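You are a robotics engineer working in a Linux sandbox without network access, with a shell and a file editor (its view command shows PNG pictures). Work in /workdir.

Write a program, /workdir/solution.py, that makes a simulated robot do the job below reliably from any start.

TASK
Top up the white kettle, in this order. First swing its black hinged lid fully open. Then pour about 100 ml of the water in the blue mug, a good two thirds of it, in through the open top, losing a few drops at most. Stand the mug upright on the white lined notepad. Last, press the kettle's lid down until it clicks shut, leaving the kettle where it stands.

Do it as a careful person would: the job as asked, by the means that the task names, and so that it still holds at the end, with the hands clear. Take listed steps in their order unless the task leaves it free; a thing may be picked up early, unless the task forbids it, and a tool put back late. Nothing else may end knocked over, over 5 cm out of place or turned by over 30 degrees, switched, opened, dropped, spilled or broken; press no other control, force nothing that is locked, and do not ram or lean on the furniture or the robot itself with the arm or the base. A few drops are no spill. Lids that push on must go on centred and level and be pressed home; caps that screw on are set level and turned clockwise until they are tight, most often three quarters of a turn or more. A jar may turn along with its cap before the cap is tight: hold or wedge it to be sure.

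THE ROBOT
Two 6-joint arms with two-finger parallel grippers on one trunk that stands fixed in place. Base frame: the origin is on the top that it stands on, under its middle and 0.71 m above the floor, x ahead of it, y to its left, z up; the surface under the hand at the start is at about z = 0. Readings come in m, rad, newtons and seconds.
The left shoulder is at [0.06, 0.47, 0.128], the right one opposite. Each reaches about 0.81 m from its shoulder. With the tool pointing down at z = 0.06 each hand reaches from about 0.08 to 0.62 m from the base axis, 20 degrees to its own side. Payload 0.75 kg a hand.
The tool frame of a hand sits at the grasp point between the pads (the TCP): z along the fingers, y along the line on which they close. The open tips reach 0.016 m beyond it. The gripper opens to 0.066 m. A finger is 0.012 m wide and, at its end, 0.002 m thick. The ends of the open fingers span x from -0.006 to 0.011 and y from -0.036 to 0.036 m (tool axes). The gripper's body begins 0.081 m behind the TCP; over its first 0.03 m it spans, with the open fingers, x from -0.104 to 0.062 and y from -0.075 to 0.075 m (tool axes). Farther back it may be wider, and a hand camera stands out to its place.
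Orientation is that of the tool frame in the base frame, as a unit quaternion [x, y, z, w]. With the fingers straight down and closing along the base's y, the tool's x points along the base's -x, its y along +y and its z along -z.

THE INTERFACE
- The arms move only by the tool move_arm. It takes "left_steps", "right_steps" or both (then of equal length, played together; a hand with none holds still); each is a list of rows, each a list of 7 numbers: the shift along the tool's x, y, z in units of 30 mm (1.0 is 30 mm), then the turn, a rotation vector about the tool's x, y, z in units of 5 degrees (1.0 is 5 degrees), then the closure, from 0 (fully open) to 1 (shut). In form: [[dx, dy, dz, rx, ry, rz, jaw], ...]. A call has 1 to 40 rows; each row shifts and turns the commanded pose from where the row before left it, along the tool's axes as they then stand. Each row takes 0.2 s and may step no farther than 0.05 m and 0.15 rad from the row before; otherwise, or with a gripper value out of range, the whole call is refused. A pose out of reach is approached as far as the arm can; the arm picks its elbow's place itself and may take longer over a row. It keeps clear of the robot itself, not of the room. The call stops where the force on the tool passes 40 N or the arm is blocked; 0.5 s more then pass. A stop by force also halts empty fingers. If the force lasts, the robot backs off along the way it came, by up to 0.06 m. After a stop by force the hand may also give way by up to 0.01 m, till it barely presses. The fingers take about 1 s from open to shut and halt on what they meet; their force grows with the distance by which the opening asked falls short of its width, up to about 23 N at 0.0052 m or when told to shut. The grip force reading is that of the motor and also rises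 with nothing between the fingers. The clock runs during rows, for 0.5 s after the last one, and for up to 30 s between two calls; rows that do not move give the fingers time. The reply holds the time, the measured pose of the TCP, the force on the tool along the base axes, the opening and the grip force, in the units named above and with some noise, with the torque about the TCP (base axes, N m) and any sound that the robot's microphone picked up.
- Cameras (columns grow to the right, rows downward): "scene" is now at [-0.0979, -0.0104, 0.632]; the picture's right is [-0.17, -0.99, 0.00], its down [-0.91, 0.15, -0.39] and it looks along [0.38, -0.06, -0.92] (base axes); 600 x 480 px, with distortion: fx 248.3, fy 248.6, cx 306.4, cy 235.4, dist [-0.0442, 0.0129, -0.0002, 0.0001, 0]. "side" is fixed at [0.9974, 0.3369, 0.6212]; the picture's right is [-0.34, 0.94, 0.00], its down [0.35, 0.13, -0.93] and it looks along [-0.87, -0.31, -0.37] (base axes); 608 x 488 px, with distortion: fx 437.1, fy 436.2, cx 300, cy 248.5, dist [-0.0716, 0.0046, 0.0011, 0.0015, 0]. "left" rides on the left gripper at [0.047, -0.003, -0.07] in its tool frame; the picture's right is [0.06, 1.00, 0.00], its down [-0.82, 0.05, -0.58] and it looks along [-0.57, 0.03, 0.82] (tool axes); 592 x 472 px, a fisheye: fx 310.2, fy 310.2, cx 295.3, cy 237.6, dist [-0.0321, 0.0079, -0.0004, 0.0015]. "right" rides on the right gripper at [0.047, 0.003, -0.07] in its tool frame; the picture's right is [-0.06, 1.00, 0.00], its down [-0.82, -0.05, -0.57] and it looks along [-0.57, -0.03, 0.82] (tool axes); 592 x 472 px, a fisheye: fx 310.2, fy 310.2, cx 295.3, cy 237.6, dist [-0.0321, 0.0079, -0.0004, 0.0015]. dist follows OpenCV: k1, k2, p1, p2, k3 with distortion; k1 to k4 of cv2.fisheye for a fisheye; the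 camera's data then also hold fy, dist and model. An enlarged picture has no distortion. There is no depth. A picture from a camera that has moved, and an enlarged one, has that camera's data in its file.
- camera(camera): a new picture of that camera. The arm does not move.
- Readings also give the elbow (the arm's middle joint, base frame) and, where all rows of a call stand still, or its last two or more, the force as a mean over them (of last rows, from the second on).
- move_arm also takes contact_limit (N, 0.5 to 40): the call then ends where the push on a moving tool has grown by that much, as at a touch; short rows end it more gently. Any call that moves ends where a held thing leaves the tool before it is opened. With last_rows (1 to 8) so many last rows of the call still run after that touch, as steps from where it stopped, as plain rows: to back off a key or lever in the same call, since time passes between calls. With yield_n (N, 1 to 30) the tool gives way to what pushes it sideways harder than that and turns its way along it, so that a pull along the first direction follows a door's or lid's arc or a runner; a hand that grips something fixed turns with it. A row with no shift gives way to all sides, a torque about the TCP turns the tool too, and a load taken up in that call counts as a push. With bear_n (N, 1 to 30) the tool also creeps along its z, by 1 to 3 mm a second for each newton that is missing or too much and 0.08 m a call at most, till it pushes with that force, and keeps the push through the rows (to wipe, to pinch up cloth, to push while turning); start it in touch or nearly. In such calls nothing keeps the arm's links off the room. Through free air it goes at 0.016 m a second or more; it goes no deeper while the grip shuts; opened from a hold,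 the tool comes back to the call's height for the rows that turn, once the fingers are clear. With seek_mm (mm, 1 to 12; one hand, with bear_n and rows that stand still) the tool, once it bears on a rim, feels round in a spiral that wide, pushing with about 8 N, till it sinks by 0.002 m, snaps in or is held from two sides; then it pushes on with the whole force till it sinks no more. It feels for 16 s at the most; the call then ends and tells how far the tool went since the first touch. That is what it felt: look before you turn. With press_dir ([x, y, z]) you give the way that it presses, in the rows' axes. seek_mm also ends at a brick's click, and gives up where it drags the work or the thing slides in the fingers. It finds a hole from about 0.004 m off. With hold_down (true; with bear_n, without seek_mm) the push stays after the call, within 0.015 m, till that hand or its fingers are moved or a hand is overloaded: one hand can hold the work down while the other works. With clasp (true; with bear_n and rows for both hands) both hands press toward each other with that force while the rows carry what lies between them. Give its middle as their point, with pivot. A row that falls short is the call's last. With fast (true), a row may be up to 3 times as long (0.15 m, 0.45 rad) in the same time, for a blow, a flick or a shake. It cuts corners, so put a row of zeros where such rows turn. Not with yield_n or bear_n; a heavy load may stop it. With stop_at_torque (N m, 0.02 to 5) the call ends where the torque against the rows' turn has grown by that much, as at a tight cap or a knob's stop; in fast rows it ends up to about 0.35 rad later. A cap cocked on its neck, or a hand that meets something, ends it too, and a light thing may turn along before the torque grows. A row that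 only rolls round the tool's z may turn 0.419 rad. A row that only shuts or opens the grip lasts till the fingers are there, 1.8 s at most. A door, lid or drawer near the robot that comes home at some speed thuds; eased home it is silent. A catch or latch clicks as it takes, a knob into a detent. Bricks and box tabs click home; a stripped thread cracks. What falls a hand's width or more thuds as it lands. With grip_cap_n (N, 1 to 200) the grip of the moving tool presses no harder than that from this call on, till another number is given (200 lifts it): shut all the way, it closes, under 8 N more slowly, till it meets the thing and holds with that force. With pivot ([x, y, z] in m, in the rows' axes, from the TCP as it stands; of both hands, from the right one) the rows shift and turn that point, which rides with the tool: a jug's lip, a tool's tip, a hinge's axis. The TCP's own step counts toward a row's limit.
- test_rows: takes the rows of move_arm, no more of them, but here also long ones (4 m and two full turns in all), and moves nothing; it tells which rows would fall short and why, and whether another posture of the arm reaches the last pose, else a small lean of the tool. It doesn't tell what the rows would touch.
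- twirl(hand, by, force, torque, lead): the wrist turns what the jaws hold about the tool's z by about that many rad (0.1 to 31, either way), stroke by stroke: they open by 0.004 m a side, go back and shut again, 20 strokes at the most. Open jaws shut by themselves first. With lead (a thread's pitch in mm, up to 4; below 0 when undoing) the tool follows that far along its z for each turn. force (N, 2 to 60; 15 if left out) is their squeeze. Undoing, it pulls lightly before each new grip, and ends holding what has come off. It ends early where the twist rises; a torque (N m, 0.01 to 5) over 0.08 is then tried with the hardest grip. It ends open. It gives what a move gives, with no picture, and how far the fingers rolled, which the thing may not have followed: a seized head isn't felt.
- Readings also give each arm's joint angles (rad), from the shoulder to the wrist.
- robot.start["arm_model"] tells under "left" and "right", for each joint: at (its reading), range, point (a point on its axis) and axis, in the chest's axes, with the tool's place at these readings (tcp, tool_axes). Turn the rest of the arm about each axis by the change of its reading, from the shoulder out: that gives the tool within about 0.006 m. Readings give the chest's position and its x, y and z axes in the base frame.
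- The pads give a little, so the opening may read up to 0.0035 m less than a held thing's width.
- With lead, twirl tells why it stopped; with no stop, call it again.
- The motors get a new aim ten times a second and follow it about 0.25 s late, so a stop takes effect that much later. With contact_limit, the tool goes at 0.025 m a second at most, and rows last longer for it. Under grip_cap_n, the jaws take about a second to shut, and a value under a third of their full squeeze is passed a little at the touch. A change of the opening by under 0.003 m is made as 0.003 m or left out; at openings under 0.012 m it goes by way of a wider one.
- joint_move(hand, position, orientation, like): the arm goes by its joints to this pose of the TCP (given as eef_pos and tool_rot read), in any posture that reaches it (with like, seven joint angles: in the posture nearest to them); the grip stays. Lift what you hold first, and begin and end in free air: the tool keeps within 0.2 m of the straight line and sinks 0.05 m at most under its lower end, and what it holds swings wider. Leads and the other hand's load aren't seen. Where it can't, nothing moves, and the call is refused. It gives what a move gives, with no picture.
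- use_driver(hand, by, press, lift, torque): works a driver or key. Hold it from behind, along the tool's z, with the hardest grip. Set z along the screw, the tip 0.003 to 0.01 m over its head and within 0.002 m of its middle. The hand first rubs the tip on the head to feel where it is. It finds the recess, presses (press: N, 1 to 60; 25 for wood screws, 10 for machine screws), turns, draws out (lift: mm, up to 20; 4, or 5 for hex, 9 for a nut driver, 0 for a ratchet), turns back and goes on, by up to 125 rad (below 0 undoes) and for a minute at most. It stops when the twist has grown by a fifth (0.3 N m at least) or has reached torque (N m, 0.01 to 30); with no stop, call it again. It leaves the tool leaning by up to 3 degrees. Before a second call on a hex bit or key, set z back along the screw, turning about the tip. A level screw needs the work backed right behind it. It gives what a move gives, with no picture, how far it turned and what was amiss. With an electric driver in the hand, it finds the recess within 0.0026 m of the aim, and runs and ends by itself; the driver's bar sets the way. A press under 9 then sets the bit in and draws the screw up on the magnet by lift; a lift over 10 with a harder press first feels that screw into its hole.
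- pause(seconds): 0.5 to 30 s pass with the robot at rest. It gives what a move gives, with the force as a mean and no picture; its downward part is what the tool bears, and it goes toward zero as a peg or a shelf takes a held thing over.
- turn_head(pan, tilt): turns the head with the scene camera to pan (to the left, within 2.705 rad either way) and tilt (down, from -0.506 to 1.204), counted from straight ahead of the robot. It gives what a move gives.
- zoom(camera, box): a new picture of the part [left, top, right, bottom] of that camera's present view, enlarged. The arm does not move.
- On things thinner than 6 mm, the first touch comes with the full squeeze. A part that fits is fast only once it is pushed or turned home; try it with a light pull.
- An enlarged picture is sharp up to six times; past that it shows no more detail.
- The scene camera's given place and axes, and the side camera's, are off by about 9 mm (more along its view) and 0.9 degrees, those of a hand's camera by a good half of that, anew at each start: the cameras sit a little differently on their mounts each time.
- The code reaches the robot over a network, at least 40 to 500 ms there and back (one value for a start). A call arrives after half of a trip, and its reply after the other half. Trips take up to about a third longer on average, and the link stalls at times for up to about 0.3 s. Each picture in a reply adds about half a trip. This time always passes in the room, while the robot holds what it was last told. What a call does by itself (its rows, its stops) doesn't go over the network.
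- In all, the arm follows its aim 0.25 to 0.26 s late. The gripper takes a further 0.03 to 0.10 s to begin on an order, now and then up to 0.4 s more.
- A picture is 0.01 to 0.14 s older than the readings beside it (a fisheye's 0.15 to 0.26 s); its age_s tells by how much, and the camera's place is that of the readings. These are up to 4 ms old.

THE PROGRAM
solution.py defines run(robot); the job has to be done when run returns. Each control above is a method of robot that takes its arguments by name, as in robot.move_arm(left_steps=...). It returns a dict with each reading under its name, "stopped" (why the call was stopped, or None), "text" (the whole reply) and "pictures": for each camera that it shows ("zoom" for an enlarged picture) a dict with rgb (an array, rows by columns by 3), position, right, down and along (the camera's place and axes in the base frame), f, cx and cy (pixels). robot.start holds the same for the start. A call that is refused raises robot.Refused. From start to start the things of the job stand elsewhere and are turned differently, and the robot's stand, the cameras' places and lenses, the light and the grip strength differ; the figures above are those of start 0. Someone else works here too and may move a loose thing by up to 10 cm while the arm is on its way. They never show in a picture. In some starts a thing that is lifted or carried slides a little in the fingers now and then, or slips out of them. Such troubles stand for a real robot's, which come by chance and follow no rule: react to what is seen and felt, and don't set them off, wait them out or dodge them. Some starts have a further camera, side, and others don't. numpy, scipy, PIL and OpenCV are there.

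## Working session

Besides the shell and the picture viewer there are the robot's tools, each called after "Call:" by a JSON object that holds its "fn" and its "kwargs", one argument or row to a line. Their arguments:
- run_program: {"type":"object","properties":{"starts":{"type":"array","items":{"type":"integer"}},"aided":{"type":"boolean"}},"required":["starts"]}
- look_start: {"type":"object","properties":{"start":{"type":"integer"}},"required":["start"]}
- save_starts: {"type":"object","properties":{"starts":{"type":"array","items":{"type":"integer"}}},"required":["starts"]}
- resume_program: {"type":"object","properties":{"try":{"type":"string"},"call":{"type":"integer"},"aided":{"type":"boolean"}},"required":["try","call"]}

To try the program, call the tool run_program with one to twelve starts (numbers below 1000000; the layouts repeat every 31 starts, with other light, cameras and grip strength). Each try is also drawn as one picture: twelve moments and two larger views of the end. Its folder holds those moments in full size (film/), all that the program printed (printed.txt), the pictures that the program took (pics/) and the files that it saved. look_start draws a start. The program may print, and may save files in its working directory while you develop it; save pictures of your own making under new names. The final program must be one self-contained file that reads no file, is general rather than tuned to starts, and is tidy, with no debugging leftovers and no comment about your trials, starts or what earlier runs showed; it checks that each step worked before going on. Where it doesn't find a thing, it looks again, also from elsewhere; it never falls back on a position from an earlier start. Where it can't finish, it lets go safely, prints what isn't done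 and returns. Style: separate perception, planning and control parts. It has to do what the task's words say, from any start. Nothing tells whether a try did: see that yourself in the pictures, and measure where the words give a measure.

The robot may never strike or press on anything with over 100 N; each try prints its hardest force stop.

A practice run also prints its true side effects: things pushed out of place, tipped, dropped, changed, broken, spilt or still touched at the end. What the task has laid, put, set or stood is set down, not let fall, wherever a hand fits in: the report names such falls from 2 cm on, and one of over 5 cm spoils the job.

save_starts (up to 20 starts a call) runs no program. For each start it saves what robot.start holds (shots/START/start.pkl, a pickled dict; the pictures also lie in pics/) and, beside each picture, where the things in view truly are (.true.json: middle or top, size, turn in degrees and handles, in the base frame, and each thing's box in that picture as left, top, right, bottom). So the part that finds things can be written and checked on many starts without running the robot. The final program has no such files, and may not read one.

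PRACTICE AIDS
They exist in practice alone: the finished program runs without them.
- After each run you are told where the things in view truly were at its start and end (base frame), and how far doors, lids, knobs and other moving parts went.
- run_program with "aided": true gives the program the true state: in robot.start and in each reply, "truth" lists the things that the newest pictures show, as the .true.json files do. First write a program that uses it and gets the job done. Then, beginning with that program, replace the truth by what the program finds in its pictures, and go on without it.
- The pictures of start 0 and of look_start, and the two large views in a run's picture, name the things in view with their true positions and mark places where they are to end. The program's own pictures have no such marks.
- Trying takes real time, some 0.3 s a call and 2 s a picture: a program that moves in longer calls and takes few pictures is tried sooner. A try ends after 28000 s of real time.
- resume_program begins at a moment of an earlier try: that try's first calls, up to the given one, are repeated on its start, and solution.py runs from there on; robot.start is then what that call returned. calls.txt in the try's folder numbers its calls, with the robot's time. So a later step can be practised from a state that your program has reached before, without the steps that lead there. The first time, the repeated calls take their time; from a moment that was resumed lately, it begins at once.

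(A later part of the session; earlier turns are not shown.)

Call:
{"fn": "run_program", "kwargs": {
  "starts": [131,133,138,140,143,145,150,152,156,157,160,161]
}}

```text
start 131: the program ran to its end; ended at 237 s after 131 calls; force stops 0; side effects: none; picture: runs/035_start131/film.png
truly, at the start (base frame, m): kettle lid middle [0.277, 0.0, 0.199], turned to -0.0 degrees (shut 0.0, open 82.0); mug middle [0.032, -0.201, 0.048], turned 47.0 degrees; kettle middle [0.286, 0.027, 0.098], turned 72.0 degrees; scribble pad middle [0.273, -0.331, 0.005], turned 158.0 degrees; thick black marker middle [0.332, 0.503, 0.008], turned -97.0 degrees; long double marker cap middle [0.302, 0.483, 0.006], turned 81.0 degrees; broad pen nib middle [0.276, 0.466, 0.004], turned to 0.0 degrees (shut 0.0, open 2.0); grey twin-tip pen middle [0.337, 0.456, 0.004], turned -100.0 degrees; peach gel pen middle [0.346, 0.465, 0.005], turned -99.0 degrees; black sign pen middle [0.357, 0.439, 0.005], turned -99.0 degrees; black double marker middle [0.367, 0.472, 0.005], turned -99.0 degrees; black brush pen middle [0.373, 0.484, 0.005], turned -98.0 degrees; olive gel pen middle [0.333, 0.529, 0.004], turned -94.0 degrees; frosted gel pen middle [0.3, 0.381, 0.004], turned -97.0 degrees; grey rollerball pen middle [0.334, 0.565, 0.005], turned -92.0 degrees; aqua click pen middle [0.399, 0.506, 0.005], turned -104.0 degrees
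truly, at the end (base frame, m): kettle lid middle [0.276, 0.001, 0.199], turned to -0.0 degrees (shut 0.0, open 82.0); mug middle [0.255, -0.336, 0.058], turned -149.0 degrees; kettle middle [0.285, 0.027, 0.098], turned 72.0 degrees; scribble pad middle [0.273, -0.331, 0.005], turned 158.0 degrees; thick black marker middle [0.332, 0.503, 0.008], turned -97.0 degrees; long double marker cap middle [0.302, 0.483, 0.006], turned 81.0 degrees; grey twin-tip pen middle [0.337, 0.456, 0.004], turned -100.0 degrees; peach gel pen middle [0.346, 0.465, 0.005], turned -99.0 degrees; black double marker middle [0.367, 0.472, 0.005], turned -99.0 degrees; black sign pen middle [0.357, 0.439, 0.005], turned -99.0 degrees; olive gel pen middle [0.333, 0.529, 0.004], turned -94.0 degrees; black brush pen middle [0.373, 0.484, 0.005], turned -98.0 degrees; wooden pen tray middle [0.285, -0.55, 0.012], turned 0.0 degrees; grey rollerball pen middle [0.334, 0.565, 0.005], turned -92.0 degrees; frosted gel pen middle [0.3, 0.381, 0.004], turned -97.0 degrees; aqua click pen middle [0.399, 0.506, 0.005], turned -104.0 degrees
truly, parts that move: kettle lid turns from 0 (shut) to 82 (open) degrees: -0 at the start, -0 to 82 on the way, -0 at the end; broad pen nib turns from 0 (shut) to 2 (open) degrees: 0 at the start, 0 to 0 on the way, 0 at the end; kettle switch turns from 0 (shut) to 14 (open) degrees: -0 at the start, -0 to -0 on the way, 0 at the end; right table drawer slides from 0 (shut) to 280 (open) mm: 0 at the start, 0 to 0 on the way, 0 at the end
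pour_water: the mug has slid too far in the fingers
poured about 101 of 137 ml
Done.

start 133: the program ran to its end; ended at 392 s after 200 calls; force stops 0; side effects: none; picture: runs/035_start133/film.png
truly, at the start (base frame, m): kettle lid middle [0.445, 0.039, 0.199], turned to -0.0 degrees (shut 0.0, open 82.0); mug middle [0.107, -0.168, 0.048], turned 157.0 degrees; kettle middle [0.453, 0.012, 0.098], turned -72.0 degrees; scribble pad middle [0.329, -0.28, 0.005], turned 42.0 degrees; thick black marker middle [0.332, 0.503, 0.008], turned -97.0 degrees; long double marker cap middle [0.302, 0.483, 0.006], turned 81.0 degrees; broad pen nib middle [0.276, 0.466, 0.004], turned to 0.0 degrees (shut 0.0, open 2.0); grey twin-tip pen middle [0.337, 0.456, 0.004], turned -100.0 degrees; peach gel pen middle [0.346, 0.465, 0.005], turned -99.0 degrees; black double marker middle [0.367, 0.472, 0.005], turned -99.0 degrees; black sign pen middle [0.357, 0.439, 0.005], turned -99.0 degrees; olive gel pen middle [0.333, 0.529, 0.004], turned -94.0 degrees; black brush pen middle [0.373, 0.484, 0.005], turned -98.0 degrees; wooden pen tray middle [0.285, -0.55, 0.012], turned 0.0 degrees; grey rollerball pen middle [0.334, 0.565, 0.005], turned -92.0 degrees; frosted gel pen middle [0.3, 0.381, 0.004], turned -97.0 degrees
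truly, at the end (base frame, m): kettle lid middle [0.444, 0.038, 0.199], turned to -0.0 degrees (shut 0.0, open 82.0); mug middle [0.339, -0.292, 0.058], turned -61.0 degrees; kettle middle [0.452, 0.011, 0.098], turned -73.0 degrees; scribble pad middle [0.329, -0.28, 0.005], turned 42.0 degrees; long double marker cap middle [0.302, 0.483, 0.006], turned 81.0 degrees; thick black marker middle [0.332, 0.503, 0.008], turned -97.0 degrees; grey twin-tip pen middle [0.337, 0.456, 0.004], turned -100.0 degrees; peach gel pen middle [0.346, 0.465, 0.005], turned -99.0 degrees; wooden pen tray middle [0.285, -0.55, 0.012], turned 0.0 degrees; black sign pen middle [0.357, 0.439, 0.005], turned -99.0 degrees; black double marker middle [0.367, 0.472, 0.005], turned -99.0 degrees; olive gel pen middle [0.333, 0.529, 0.004], turned -94.0 degrees; black brush pen middle [0.373, 0.484, 0.005], turned -98.0 degrees; frosted gel pen middle [0.3, 0.381, 0.004], turned -97.0 degrees; grey rollerball pen middle [0.334, 0.565, 0.005], turned -92.0 degrees; white gel pen middle [0.286, 0.356, 0.004], turned -90.0 degrees
truly, parts that move: kettle lid turns from 0 (shut) to 82 (open) degrees: -0 at the start, -0 to 82 on the way, -0 at the end; broad pen nib turns from 0 (shut) to 2 (open) degrees: 0 at the start, 0 to 0 on the way, 0 at the end; kettle switch turns from 0 (shut) to 14 (open) degrees: -0 at the start, -0 to -0 on the way, 0 at the end; right table drawer slides from 0 (shut) to 280 (open) mm: 0 at the start, 0 to 0 on the way, 0 at the end
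pour_water: the mug has slid too far in the fingers
poured about 96 of 137 ml
Done.

start 138: the program ran to its end; ended at 918 s after 402 calls; force stops 0; side effects: none; picture: runs/035_start138/film.png
truly, at the start (base frame, m): kettle lid middle [0.392, 0.072, 0.199], turned to -0.0 degrees (shut 0.0, open 82.0); mug middle [0.032, -0.156, 0.048], turned 92.0 degrees; kettle middle [0.365, 0.065, 0.098], turned -164.0 degrees; scribble pad middle [0.243, -0.255, 0.005], turned -72.0 degrees; grey twin marker middle [0.324, 0.426, 0.011], turned -88.0 degrees; wooden pen tray middle [0.285, -0.45, 0.012], turned 0.0 degrees; short grey twin marker cap middle [0.26, 0.424, 0.011], turned 92.0 degrees; frosted gel pen middle [0.3, 0.481, 0.004], turned -97.0 degrees; blue gel pen middle [0.29, 0.414, 0.009], turned -89.0 degrees; white gel pen middle [0.286, 0.456, 0.004], turned -90.0 degrees; long grey twin marker cap middle [0.363, 0.427, 0.012], turned -88.0 degrees; black charcoal pencil middle [0.308, 0.441, 0.004], turned -88.0 degrees; red twin marker middle [0.323, 0.432, 0.005], turned -88.0 degrees; white gel pen cap middle [0.34, 0.456, 0.004], turned -90.0 degrees; blue gel pen cap middle [0.35, 0.416, 0.009], turned -89.0 degrees; red gel pen middle [0.293, 0.42, 0.004], turned -88.0 degrees
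truly, at the end (base frame, m): kettle lid middle [0.39, 0.072, 0.199], turned to -0.0 degrees (shut 0.0, open 82.0); mug middle [0.222, -0.247, 0.058], turned -161.0 degrees; kettle middle [0.362, 0.066, 0.098], turned -166.0 degrees; scribble pad middle [0.243, -0.255, 0.005], turned -72.0 degrees; grey twin marker middle [0.324, 0.426, 0.011], turned -88.0 degrees; short grey twin marker cap middle [0.26, 0.424, 0.011], turned 92.0 degrees; blue gel pen middle [0.29, 0.414, 0.009], turned -89.0 degrees; frosted gel pen middle [0.3, 0.481, 0.004], turned -97.0 degrees; white gel pen middle [0.286, 0.456, 0.004], turned -90.0 degrees; black charcoal pencil middle [0.308, 0.441, 0.004], turned -88.0 degrees; long grey twin marker cap middle [0.363, 0.427, 0.012], turned -88.0 degrees; red twin marker middle [0.323, 0.432, 0.005], turned -88.0 degrees; wooden pen tray middle [0.285, -0.45, 0.012], turned 0.0 degrees; blue gel pen cap middle [0.35, 0.416, 0.009], turned -89.0 degrees; red gel pen middle [0.293, 0.42, 0.004], turned -88.0 degrees; dark sketching pencil middle [0.319, 0.409, 0.004], turned -90.0 degrees
truly, parts that move: kettle lid turns from 0 (shut) to 82 (open) degrees: -0 at the start, -0 to 82 on the way, -0 at the end; kettle switch turns from 0 (shut) to 14 (open) degrees: -0 at the start, -0 to -0 on the way, 0 at the end; right table drawer slides from 0 (shut) to 280 (open) mm: 0 at the start, 0 to 0 on the way, 0 at the end
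pour_water: too little water has left the mug
pour_water: too little water has left the mug
pour_water: too little water has left the mug
pour_water: the lid is no longer open
poured about 115 of 139 ml
Done.

start 140: the program ran to its end; ended at 294 s after 149 calls; force stops 0; side effects: none; picture: runs/035_start140/film.png
truly, at the start (base frame, m): kettle lid middle [0.256, 0.123, 0.199], turned to -0.0 degrees (shut 0.0, open 82.0); mug middle [0.026, -0.14, 0.048], turned 64.0 degrees; kettle middle [0.238, 0.102, 0.098], turned -130.0 degrees; scribble pad middle [0.33, -0.198, 0.005], turned 134.0 degrees; grey twin marker middle [0.324, 0.426, 0.011], turned -88.0 degrees; wooden pen tray middle [0.285, -0.45, 0.012], turned 0.0 degrees; short grey twin marker cap middle [0.26, 0.424, 0.011], turned 92.0 degrees; blue gel pen middle [0.29, 0.414, 0.009], turned -89.0 degrees; frosted gel pen middle [0.3, 0.481, 0.004], turned -97.0 degrees; white gel pen middle [0.286, 0.456, 0.004], turned -90.0 degrees; long grey twin marker cap middle [0.363, 0.427, 0.012], turned -88.0 degrees; black charcoal pencil middle [0.308, 0.441, 0.004], turned -88.0 degrees; red twin marker middle [0.323, 0.432, 0.005], turned -88.0 degrees; white gel pen cap middle [0.34, 0.456, 0.004], turned -90.0 degrees; blue gel pen cap middle [0.35, 0.416, 0.009], turned -89.0 degrees; red gel pen middle [0.293, 0.42, 0.004], turned -88.0 degrees
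truly, at the end (base frame, m): kettle lid middle [0.256, 0.123, 0.199], turned to -0.0 degrees (shut 0.0, open 82.0); mug middle [0.325, -0.193, 0.058], turned 161.0 degrees; kettle middle [0.238, 0.102, 0.098], turned -129.0 degrees; scribble pad middle [0.33, -0.198, 0.005], turned 134.0 degrees; grey twin marker middle [0.324, 0.426, 0.011], turned -88.0 degrees; short grey twin marker cap middle [0.26, 0.424, 0.011], turned 92.0 degrees; frosted gel pen middle [0.3, 0.481, 0.004], turned -97.0 degrees; blue gel pen middle [0.29, 0.414, 0.009], turned -89.0 degrees; white gel pen middle [0.286, 0.456, 0.004], turned -90.0 degrees; black charcoal pencil middle [0.308, 0.441, 0.004], turned -88.0 degrees; long grey twin marker cap middle [0.363, 0.427, 0.012], turned -88.0 degrees; red twin marker middle [0.323, 0.432, 0.005], turned -88.0 degrees; blue gel pen cap middle [0.35, 0.416, 0.009], turned -89.0 degrees; red gel pen middle [0.293, 0.42, 0.004], turned -88.0 degrees; wooden pen tray middle [0.285, -0.45, 0.012], turned 0.0 degrees; dark sketching pencil middle [0.319, 0.409, 0.004], turned -90.0 degrees
truly, parts that move: kettle lid turns from 0 (shut) to 82 (open) degrees: -0 at the start, -0 to 82 on the way, -0 at the end; kettle switch turns from 0 (shut) to 14 (open) degrees: -0 at the start, -0 to -0 on the way, 0 at the end; right table drawer slides from 0 (shut) to 280 (open) mm: 0 at the start, 0 to 0 on the way, 0 at the end
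poured about 100 of 134 ml
Done.

start 143: the program ran to its end; ended at 273 s after 150 calls; force stops 0; side effects: none; picture: runs/035_start143/film.png
truly, at the start (base frame, m): kettle lid middle [0.348, 0.129, 0.199], turned to -0.0 degrees (shut 0.0, open 82.0); mug middle [0.115, -0.143, 0.048], turned 166.0 degrees; kettle middle [0.337, 0.103, 0.098], turned -113.0 degrees; scribble pad middle [0.326, -0.241, 0.005], turned -150.0 degrees; grey twin marker middle [0.324, 0.426, 0.011], turned -88.0 degrees; short grey twin marker cap middle [0.26, 0.424, 0.011], turned 92.0 degrees; wooden pen tray middle [0.285, -0.45, 0.012], turned 0.0 degrees; blue gel pen middle [0.29, 0.414, 0.009], turned -89.0 degrees; frosted gel pen middle [0.3, 0.481, 0.004], turned -97.0 degrees; white gel pen middle [0.286, 0.456, 0.004], turned -90.0 degrees; long grey twin marker cap middle [0.363, 0.427, 0.012], turned -88.0 degrees; black charcoal pencil middle [0.308, 0.441, 0.004], turned -88.0 degrees; red twin marker middle [0.323, 0.432, 0.005], turned -88.0 degrees; white gel pen cap middle [0.34, 0.456, 0.004], turned -90.0 degrees; blue gel pen cap middle [0.35, 0.416, 0.009], turned -89.0 degrees; red gel pen middle [0.293, 0.42, 0.004], turned -88.0 degrees
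truly, at the end (base frame, m): kettle lid middle [0.348, 0.128, 0.199], turned to -0.0 degrees (shut 0.0, open 82.0); mug middle [0.339, -0.233, 0.058], turned 37.0 degrees; kettle middle [0.337, 0.102, 0.098], turned -112.0 degrees; scribble pad middle [0.326, -0.241, 0.005], turned -150.0 degrees; grey twin marker middle [0.324, 0.426, 0.011], turned -88.0 degrees; short grey twin marker cap middle [0.26, 0.424, 0.011], turned 92.0 degrees; blue gel pen middle [0.29, 0.414, 0.009], turned -89.0 degrees; frosted gel pen middle [0.3, 0.481, 0.004], turned -97.0 degrees; white gel pen middle [0.286, 0.456, 0.004], turned -90.0 degrees; long grey twin marker cap middle [0.363, 0.427, 0.012], turned -88.0 degrees; black charcoal pencil middle [0.308, 0.441, 0.004], turned -88.0 degrees; wooden pen tray middle [0.285, -0.45, 0.012], turned 0.0 degrees; blue gel pen cap middle [0.35, 0.416, 0.009], turned -89.0 degrees; red gel pen middle [0.293, 0.42, 0.004], turned -88.0 degrees; dark sketching pencil middle [0.319, 0.409, 0.004], turned -90.0 degrees; black fine liner middle [0.321, 0.401, 0.004], turned -90.0 degrees
truly, parts that move: kettle lid turns from 0 (shut) to 82 (open) degrees: -0 at the start, -0 to 82 on the way, -0 at the end; kettle switch turns from 0 (shut) to 14 (open) degrees: -0 at the start, -0 to -0 on the way, 0 at the end; right table drawer slides from 0 (shut) to 280 (open) mm: 0 at the start, 0 to 0 on the way, 0 at the end
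poured about 102 of 137 ml
stand_mug: the mug has slid too far in the fingers
Done.

start 145: the program ran to its end; ended at 272 s after 146 calls; force stops 0; side effects: none; picture: runs/035_start145/film.png
truly, at the start (base frame, m): kettle lid middle [0.438, 0.138, 0.199], turned to -0.0 degrees (shut 0.0, open 82.0); mug middle [0.052, -0.106, 0.048], turned 174.0 degrees; kettle middle [0.466, 0.13, 0.098], turned -14.0 degrees; scribble pad middle [0.405, -0.2, 0.005], turned 105.0 degrees; grey twin marker middle [0.324, 0.426, 0.011], turned -88.0 degrees; wooden pen tray middle [0.285, -0.45, 0.012], turned 0.0 degrees; short grey twin marker cap middle [0.26, 0.424, 0.011], turned 92.0 degrees; frosted gel pen middle [0.3, 0.481, 0.004], turned -97.0 degrees; blue gel pen middle [0.29, 0.414, 0.009], turned -89.0 degrees; white gel pen middle [0.286, 0.456, 0.004], turned -90.0 degrees; long grey twin marker cap middle [0.363, 0.427, 0.012], turned -88.0 degrees; black charcoal pencil middle [0.308, 0.441, 0.004], turned -88.0 degrees; red twin marker middle [0.323, 0.432, 0.005], turned -88.0 degrees; white gel pen cap middle [0.34, 0.456, 0.004], turned -90.0 degrees; blue gel pen cap middle [0.35, 0.416, 0.009], turned -89.0 degrees; red gel pen middle [0.293, 0.42, 0.004], turned -88.0 degrees
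truly, at the end (base frame, m): kettle lid middle [0.437, 0.138, 0.199], turned to -0.0 degrees (shut 0.0, open 82.0); mug middle [0.405, -0.183, 0.058], turned 128.0 degrees; kettle middle [0.464, 0.131, 0.098], turned -14.0 degrees; scribble pad middle [0.405, -0.2, 0.005], turned 105.0 degrees; grey twin marker middle [0.324, 0.426, 0.011], turned -88.0 degrees; short grey twin marker cap middle [0.26, 0.424, 0.011], turned 92.0 degrees; blue gel pen middle [0.29, 0.414, 0.009], turned -89.0 degrees; frosted gel pen middle [0.3, 0.481, 0.004], turned -97.0 degrees; white gel pen middle [0.286, 0.456, 0.004], turned -90.0 degrees; black charcoal pencil middle [0.308, 0.441, 0.004], turned -88.0 degrees; long grey twin marker cap middle [0.363, 0.427, 0.012], turned -88.0 degrees; wooden pen tray middle [0.285, -0.45, 0.012], turned 0.0 degrees; red gel pen middle [0.293, 0.42, 0.004], turned -88.0 degrees; blue gel pen cap middle [0.35, 0.416, 0.009], turned -89.0 degrees; dark sketching pencil middle [0.319, 0.409, 0.004], turned -90.0 degrees; black fine liner middle [0.321, 0.401, 0.004], turned -90.0 degrees
truly, parts that move: kettle lid turns from 0 (shut) to 82 (open) degrees: -0 at the start, -0 to 81.9 on the way, -0 at the end; kettle switch turns from 0 (shut) to 14 (open) degrees: -0 at the start, -0 to -0 on the way, 0 at the end; right table drawer slides from 0 (shut) to 280 (open) mm: 0 at the start, 0 to 0 on the way, 0 at the end
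poured about 95 of 139 ml
Done.

start 150: the program ran to its end; ended at 283 s after 149 calls; force stops 0; side effects: none; picture: runs/035_start150/film.png
truly, at the start (base frame, m): kettle lid middle [0.318, 0.097, 0.199], turned to -0.0 degrees (shut 0.0, open 82.0); mug middle [0.037, -0.104, 0.048], turned -3.0 degrees; kettle middle [0.301, 0.075, 0.098], turned -127.0 degrees; scribble pad middle [0.339, -0.221, 0.005], turned 124.0 degrees; grey twin marker middle [0.324, 0.426, 0.011], turned -88.0 degrees; wooden pen tray middle [0.285, -0.45, 0.012], turned 0.0 degrees; short grey twin marker cap middle [0.26, 0.424, 0.011], turned 92.0 degrees; frosted gel pen middle [0.3, 0.481, 0.004], turned -97.0 degrees; blue gel pen middle [0.29, 0.414, 0.009], turned -89.0 degrees; white gel pen middle [0.286, 0.456, 0.004], turned -90.0 degrees; long grey twin marker cap middle [0.363, 0.427, 0.012], turned -88.0 degrees; black charcoal pencil middle [0.308, 0.441, 0.004], turned -88.0 degrees; red twin marker middle [0.323, 0.432, 0.005], turned -88.0 degrees; white gel pen cap middle [0.34, 0.456, 0.004], turned -90.0 degrees; blue gel pen cap middle [0.35, 0.416, 0.009], turned -89.0 degrees; red gel pen middle [0.293, 0.42, 0.004], turned -88.0 degrees
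truly, at the end (base frame, m): kettle lid middle [0.318, 0.097, 0.199], turned to -0.0 degrees (shut 0.0, open 82.0); mug middle [0.347, -0.218, 0.058], turned -19.0 degrees; kettle middle [0.301, 0.075, 0.098], turned -127.0 degrees; scribble pad middle [0.339, -0.221, 0.005], turned 124.0 degrees; grey twin marker middle [0.324, 0.426, 0.011], turned -88.0 degrees; short grey twin marker cap middle [0.26, 0.424, 0.011], turned 92.0 degrees; blue gel pen middle [0.29, 0.414, 0.009], turned -89.0 degrees; frosted gel pen middle [0.3, 0.481, 0.004], turned -97.0 degrees; white gel pen middle [0.286, 0.456, 0.004], turned -90.0 degrees; wooden pen tray middle [0.285, -0.45, 0.012], turned 0.0 degrees; black charcoal pencil middle [0.308, 0.441, 0.004], turned -88.0 degrees; long grey twin marker cap middle [0.363, 0.427, 0.012], turned -88.0 degrees; red twin marker middle [0.323, 0.432, 0.005], turned -88.0 degrees; white gel pen cap middle [0.34, 0.456, 0.004], turned -90.0 degrees; blue gel pen cap middle [0.35, 0.416, 0.009], turned -89.0 degrees; red gel pen middle [0.293, 0.42, 0.004], turned -88.0 degrees
truly, parts that move: kettle lid turns from 0 (shut) to 82 (open) degrees: -0 at the start, -0 to 82 on the way, -0 at the end; kettle switch turns from 0 (shut) to 14 (open) degrees: -0 at the start, -0 to -0 on the way, 0 at the end; right table drawer slides from 0 (shut) to 280 (open) mm: 0 at the start, 0 to 0 on the way, 0 at the end
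poured about 103 of 137 ml
Done.

start 152: the program ran to its end; ended at 277 s after 150 calls; force stops 0; side effects: none; picture: runs/035_start152/film.png
truly, at the start (base frame, m): kettle lid middle [0.239, 0.084, 0.199], turned to -0.0 degrees (shut 0.0, open 82.0); mug middle [0.15, -0.154, 0.048], turned 5.0 degrees; kettle middle [0.211, 0.083, 0.098], turned -176.0 degrees; scribble pad middle [0.416, -0.241, 0.005], turned 114.0 degrees; grey twin marker middle [0.324, 0.426, 0.011], turned -88.0 degrees; wooden pen tray middle [0.285, -0.45, 0.012], turned 0.0 degrees; short grey twin marker cap middle [0.26, 0.424, 0.011], turned 92.0 degrees; frosted gel pen middle [0.3, 0.481, 0.004], turned -97.0 degrees; blue gel pen middle [0.29, 0.414, 0.009], turned -89.0 degrees; white gel pen middle [0.286, 0.456, 0.004], turned -90.0 degrees; long grey twin marker cap middle [0.363, 0.427, 0.012], turned -88.0 degrees; black charcoal pencil middle [0.308, 0.441, 0.004], turned -88.0 degrees; red twin marker middle [0.323, 0.432, 0.005], turned -88.0 degrees; white gel pen cap middle [0.34, 0.456, 0.004], turned -90.0 degrees; blue gel pen cap middle [0.35, 0.416, 0.009], turned -89.0 degrees; red gel pen middle [0.293, 0.42, 0.004], turned -88.0 degrees
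truly, at the end (base frame, m): kettle lid middle [0.237, 0.083, 0.199], turned to -0.0 degrees (shut 0.0, open 82.0); mug middle [0.432, -0.226, 0.058], turned 36.0 degrees; kettle middle [0.209, 0.081, 0.098], turned -174.0 degrees; scribble pad middle [0.416, -0.241, 0.005], turned 114.0 degrees; grey twin marker middle [0.324, 0.426, 0.011], turned -88.0 degrees; wooden pen tray middle [0.285, -0.45, 0.012], turned 0.0 degrees; short grey twin marker cap middle [0.26, 0.424, 0.011], turned 92.0 degrees; blue gel pen middle [0.29, 0.414, 0.009], turned -89.0 degrees; long grey twin marker cap middle [0.363, 0.427, 0.012], turned -88.0 degrees; frosted gel pen middle [0.3, 0.481, 0.004], turned -97.0 degrees; white gel pen middle [0.286, 0.456, 0.004], turned -90.0 degrees; black charcoal pencil middle [0.308, 0.441, 0.004], turned -88.0 degrees; red twin marker middle [0.323, 0.432, 0.005], turned -88.0 degrees; blue gel pen cap middle [0.35, 0.416, 0.009], turned -89.0 degrees; red gel pen middle [0.293, 0.42, 0.004], turned -88.0 degrees; dark sketching pencil middle [0.319, 0.409, 0.004], turned -90.0 degrees
truly, parts that move: kettle lid turns from 0 (shut) to 82 (open) degrees: -0 at the start, -0 to 81.9 on the way, -0 at the end; kettle switch turns from 0 (shut) to 14 (open) degrees: -0 at the start, -0 to -0 on the way, 0 at the end; right table drawer slides from 0 (shut) to 280 (open) mm: 0 at the start, 0 to 0 on the way, 0 at the end
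poured about 103 of 137 ml
Done.

start 156: the program ran to its end; ended at 272 s after 150 calls; force stops 0; side effects: none; picture: runs/035_start156/film.png
truly, at the start (base frame, m): kettle lid middle [0.318, 0.019, 0.199], turned to -0.0 degrees (shut 0.0, open 82.0); mug middle [0.065, -0.261, 0.048], turned 174.0 degrees; kettle middle [0.309, -0.008, 0.098], turned -108.0 degrees; scribble pad middle [0.256, -0.26, 0.005], turned 163.0 degrees; wooden pen tray middle [0.285, -0.5, 0.012], turned 0.0 degrees; frosted gel pen middle [0.3, 0.431, 0.004], turned -97.0 degrees; grey twin-tip pen middle [0.337, 0.506, 0.004], turned -100.0 degrees; black sign pen middle [0.357, 0.489, 0.005], turned -99.0 degrees; broad pen nib middle [0.276, 0.516, 0.004], turned to 0.0 degrees (shut 0.0, open 2.0); long double marker cap middle [0.302, 0.533, 0.006], turned 81.0 degrees; peach gel pen middle [0.346, 0.515, 0.005], turned -99.0 degrees; thick black marker middle [0.332, 0.553, 0.008], turned -97.0 degrees; white gel pen middle [0.286, 0.406, 0.004], turned -90.0 degrees; grey twin marker middle [0.324, 0.376, 0.011], turned -88.0 degrees; black double marker middle [0.367, 0.522, 0.005], turned -99.0 degrees; white gel pen cap middle [0.34, 0.406, 0.004], turned -90.0 degrees
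truly, at the end (base frame, m): kettle lid middle [0.319, 0.018, 0.199], turned to -0.0 degrees (shut 0.0, open 82.0); mug middle [0.24, -0.256, 0.058], turned 179.0 degrees; kettle middle [0.309, -0.008, 0.098], turned -108.0 degrees; scribble pad middle [0.256, -0.26, 0.005], turned 163.0 degrees; wooden pen tray middle [0.285, -0.5, 0.012], turned 0.0 degrees; frosted gel pen middle [0.3, 0.431, 0.004], turned -97.0 degrees; black sign pen middle [0.357, 0.489, 0.005], turned -99.0 degrees; grey twin-tip pen middle [0.337, 0.506, 0.004], turned -100.0 degrees; broad pen nib middle [0.276, 0.516, 0.004], turned to 0.0 degrees (shut 0.0, open 2.0); grey twin marker middle [0.324, 0.376, 0.011], turned -88.0 degrees; long double marker cap middle [0.302, 0.533, 0.006], turned 81.0 degrees; peach gel pen middle [0.346, 0.515, 0.005], turned -99.0 degrees; white gel pen middle [0.286, 0.406, 0.004], turned -90.0 degrees; white gel pen cap middle [0.34, 0.406, 0.004], turned -90.0 degrees; black charcoal pencil middle [0.308, 0.391, 0.004], turned -88.0 degrees; thick black marker middle [0.332, 0.553, 0.008], turned -97.0 degrees
truly, parts that move: kettle lid turns from 0 (shut) to 82 (open) degrees: -0 at the start, -0 to 82 on the way, -0 at the end; broad pen nib turns from 0 (shut) to 2 (open) degrees: 0 at the start, 0 to 0 on the way, 0 at the end; kettle switch turns from 0 (shut) to 14 (open) degrees: -0 at the start, -0 to -0 on the way, 0 at the end; right table drawer slides from 0 (shut) to 280 (open) mm: 0 at the start, 0 to 0 on the way, 0 at the end
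poured about 99 of 137 ml
Done.

start 157: the program ran to its end; ended at 301 s after 149 calls; force stops 0; side effects: none; picture: runs/035_start157/film.png
truly, at the start (base frame, m): kettle lid middle [0.32, 0.064, 0.199], turned to -0.0 degrees (shut 0.0, open 82.0); mug middle [0.179, -0.322, 0.048], turned -74.0 degrees; kettle middle [0.299, 0.046, 0.098], turned -138.0 degrees; scribble pad middle [0.362, -0.264, 0.005], turned -61.0 degrees; wooden pen tray middle [0.285, -0.5, 0.012], turned 0.0 degrees; frosted gel pen middle [0.3, 0.431, 0.004], turned -97.0 degrees; black sign pen middle [0.357, 0.489, 0.005], turned -99.0 degrees; grey twin-tip pen middle [0.337, 0.506, 0.004], turned -100.0 degrees; broad pen nib middle [0.276, 0.516, 0.004], turned to 0.0 degrees (shut 0.0, open 2.0); long double marker cap middle [0.302, 0.533, 0.006], turned 81.0 degrees; peach gel pen middle [0.346, 0.515, 0.005], turned -99.0 degrees; grey twin marker middle [0.324, 0.376, 0.011], turned -88.0 degrees; white gel pen middle [0.286, 0.406, 0.004], turned -90.0 degrees; white gel pen cap middle [0.34, 0.406, 0.004], turned -90.0 degrees; thick black marker middle [0.332, 0.553, 0.008], turned -97.0 degrees; black double marker middle [0.367, 0.522, 0.005], turned -99.0 degrees
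truly, at the end (base frame, m): kettle lid middle [0.32, 0.064, 0.199], turned to -0.0 degrees (shut 0.0, open 82.0); mug middle [0.37, -0.271, 0.058], turned -100.0 degrees; kettle middle [0.299, 0.046, 0.098], turned -138.0 degrees; scribble pad middle [0.362, -0.264, 0.005], turned -61.0 degrees; wooden pen tray middle [0.285, -0.5, 0.012], turned 0.0 degrees; frosted gel pen middle [0.3, 0.431, 0.004], turned -97.0 degrees; broad pen nib middle [0.276, 0.516, 0.004], turned to 0.0 degrees (shut 0.0, open 2.0); grey twin-tip pen middle [0.337, 0.506, 0.004], turned -100.0 degrees; long double marker cap middle [0.302, 0.533, 0.006], turned 81.0 degrees; black sign pen middle [0.357, 0.489, 0.005], turned -99.0 degrees; peach gel pen middle [0.346, 0.515, 0.005], turned -99.0 degrees; white gel pen middle [0.286, 0.406, 0.004], turned -90.0 degrees; thick black marker middle [0.332, 0.553, 0.008], turned -97.0 degrees; grey twin marker middle [0.324, 0.376, 0.011], turned -88.0 degrees; short grey twin marker cap middle [0.26, 0.374, 0.011], turned 92.0 degrees; black double marker middle [0.367, 0.522, 0.005], turned -99.0 degrees
truly, parts that move: kettle lid turns from 0 (shut) to 82 (open) degrees: -0 at the start, -0 to 82 on the way, -0 at the end; broad pen nib turns from 0 (shut) to 2 (open) degrees: 0 at the start, 0 to 0 on the way, 0 at the end; kettle switch turns from 0 (shut) to 14 (open) degrees: -0 at the start, -0 to -0 on the way, 0 at the end; right table drawer slides from 0 (shut) to 280 (open) mm: 0 at the start, 0 to 0 on the way, 0 at the end
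poured about 102 of 138 ml
Done.

start 160: the program ran to its end; ended at 211 s after 97 calls; force stops 0; side effects: none; picture: runs/035_start160/film.png
truly, at the start (base frame, m): kettle lid middle [0.343, 0.036, 0.199], turned to -0.0 degrees (shut 0.0, open 82.0); mug middle [0.005, -0.117, 0.048], turned 160.0 degrees; kettle middle [0.315, 0.042, 0.098], turned 170.0 degrees; scribble pad middle [0.217, -0.314, 0.005], turned -14.0 degrees; long double marker cap middle [0.302, 0.483, 0.006], turned 81.0 degrees; thick black marker middle [0.332, 0.503, 0.008], turned -97.0 degrees; broad pen nib middle [0.276, 0.466, 0.004], turned to 0.0 degrees (shut 0.0, open 2.0); grey twin-tip pen middle [0.337, 0.456, 0.004], turned -100.0 degrees; peach gel pen middle [0.346, 0.465, 0.005], turned -99.0 degrees; black sign pen middle [0.357, 0.439, 0.005], turned -99.0 degrees; black double marker middle [0.367, 0.472, 0.005], turned -99.0 degrees; black brush pen middle [0.373, 0.484, 0.005], turned -98.0 degrees; olive gel pen middle [0.333, 0.529, 0.004], turned -94.0 degrees; wooden pen tray middle [0.285, -0.55, 0.012], turned 0.0 degrees; frosted gel pen middle [0.3, 0.381, 0.004], turned -97.0 degrees; grey rollerball pen middle [0.334, 0.565, 0.005], turned -92.0 degrees
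truly, at the end (base frame, m): kettle lid middle [0.342, 0.037, 0.199], turned to -0.0 degrees (shut 0.0, open 82.0); mug middle [0.223, -0.297, 0.058], turned 79.0 degrees; kettle middle [0.314, 0.043, 0.098], turned 169.0 degrees; scribble pad middle [0.217, -0.314, 0.005], turned -14.0 degrees; thick black marker middle [0.332, 0.503, 0.008], turned -97.0 degrees; long double marker cap middle [0.302, 0.483, 0.006], turned 81.0 degrees; grey twin-tip pen middle [0.337, 0.456, 0.004], turned -100.0 degrees; peach gel pen middle [0.346, 0.465, 0.005], turned -99.0 degrees; black double marker middle [0.367, 0.472, 0.005], turned -99.0 degrees; black sign pen middle [0.357, 0.439, 0.005], turned -99.0 degrees; olive gel pen middle [0.333, 0.529, 0.004], turned -94.0 degrees; black brush pen middle [0.373, 0.484, 0.005], turned -98.0 degrees; wooden pen tray middle [0.285, -0.55, 0.012], turned 0.0 degrees; grey rollerball pen middle [0.334, 0.565, 0.005], turned -92.0 degrees; aqua click pen middle [0.399, 0.506, 0.005], turned -104.0 degrees; frosted gel pen middle [0.3, 0.381, 0.004], turned -97.0 degrees
truly, parts that move: kettle lid turns from 0 (shut) to 82 (open) degrees: -0 at the start, -0 to 82 on the way, -0 at the end; broad pen nib turns from 0 (shut) to 2 (open) degrees: 0 at the start, 0 to 0 on the way, 0 at the end; kettle switch turns from 0 (shut) to 14 (open) degrees: -0 at the start, -0 to -0 on the way, 0 at the end; right table drawer slides from 0 (shut) to 280 (open) mm: 0 at the start, 0 to 0 on the way, 0 at the end
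poured about 103 of 137 ml
Done.

start 161: the program ran to its end; ended at 184 s after 101 calls; force stops 0; side effects: none; picture: runs/035_start161/film.png
truly, at the start (base frame, m): kettle lid middle [0.422, -0.02, 0.199], turned to -0.0 degrees (shut 0.0, open 82.0); mug middle [0.086, -0.187, 0.048], turned -89.0 degrees; kettle middle [0.444, -0.003, 0.098], turned 39.0 degrees; scribble pad middle [0.351, -0.276, 0.005], turned 116.0 degrees; thick black marker middle [0.332, 0.503, 0.008], turned -97.0 degrees; long double marker cap middle [0.302, 0.483, 0.006], turned 81.0 degrees; broad pen nib middle [0.276, 0.466, 0.004], turned to 0.0 degrees (shut 0.0, open 2.0); grey twin-tip pen middle [0.337, 0.456, 0.004], turned -100.0 degrees; peach gel pen middle [0.346, 0.465, 0.005], turned -99.0 degrees; black sign pen middle [0.357, 0.439, 0.005], turned -99.0 degrees; black double marker middle [0.367, 0.472, 0.005], turned -99.0 degrees; olive gel pen middle [0.333, 0.529, 0.004], turned -94.0 degrees; black brush pen middle [0.373, 0.484, 0.005], turned -98.0 degrees; wooden pen tray middle [0.285, -0.55, 0.012], turned 0.0 degrees; frosted gel pen middle [0.3, 0.381, 0.004], turned -97.0 degrees; grey rollerball pen middle [0.334, 0.565, 0.005], turned -92.0 degrees
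truly, at the end (base frame, m): kettle lid middle [0.423, -0.02, 0.199], turned to -0.0 degrees (shut 0.0, open 82.0); mug middle [0.36, -0.259, 0.058], turned 100.0 degrees; kettle middle [0.445, -0.004, 0.098], turned 37.0 degrees; scribble pad middle [0.351, -0.276, 0.005], turned 116.0 degrees; thick black marker middle [0.332, 0.503, 0.008], turned -97.0 degrees; long double marker cap middle [0.302, 0.483, 0.006], turned 81.0 degrees; grey twin-tip pen middle [0.337, 0.456, 0.004], turned -100.0 degrees; broad pen nib middle [0.276, 0.466, 0.004], turned to 0.0 degrees (shut 0.0, open 2.0); peach gel pen middle [0.346, 0.465, 0.005], turned -99.0 degrees; black sign pen middle [0.357, 0.439, 0.005], turned -99.0 degrees; black double marker middle [0.367, 0.472, 0.005], turned -99.0 degrees; black brush pen middle [0.373, 0.484, 0.005], turned -98.0 degrees; olive gel pen middle [0.333, 0.529, 0.004], turned -94.0 degrees; frosted gel pen middle [0.3, 0.381, 0.004], turned -97.0 degrees; aqua click pen middle [0.399, 0.506, 0.005], turned -104.0 degrees; grey rollerball pen middle [0.334, 0.565, 0.005], turned -92.0 degrees
truly, parts that move: kettle lid turns from 0 (shut) to 82 (open) degrees: -0 at the start, -0 to 82 on the way, -0 at the end; broad pen nib turns from 0 (shut) to 2 (open) degrees: 0 at the start, 0 to 0 on the way, 0 at the end; kettle switch turns from 0 (shut) to 14 (open) degrees: -0 at the start, -0 to -0 on the way, 0 at the end; right table drawer slides from 0 (shut) to 280 (open) mm: 0 at the start, 0 to 0 on the way, 0 at the end
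poured about 101 of 136 ml
Done.
```

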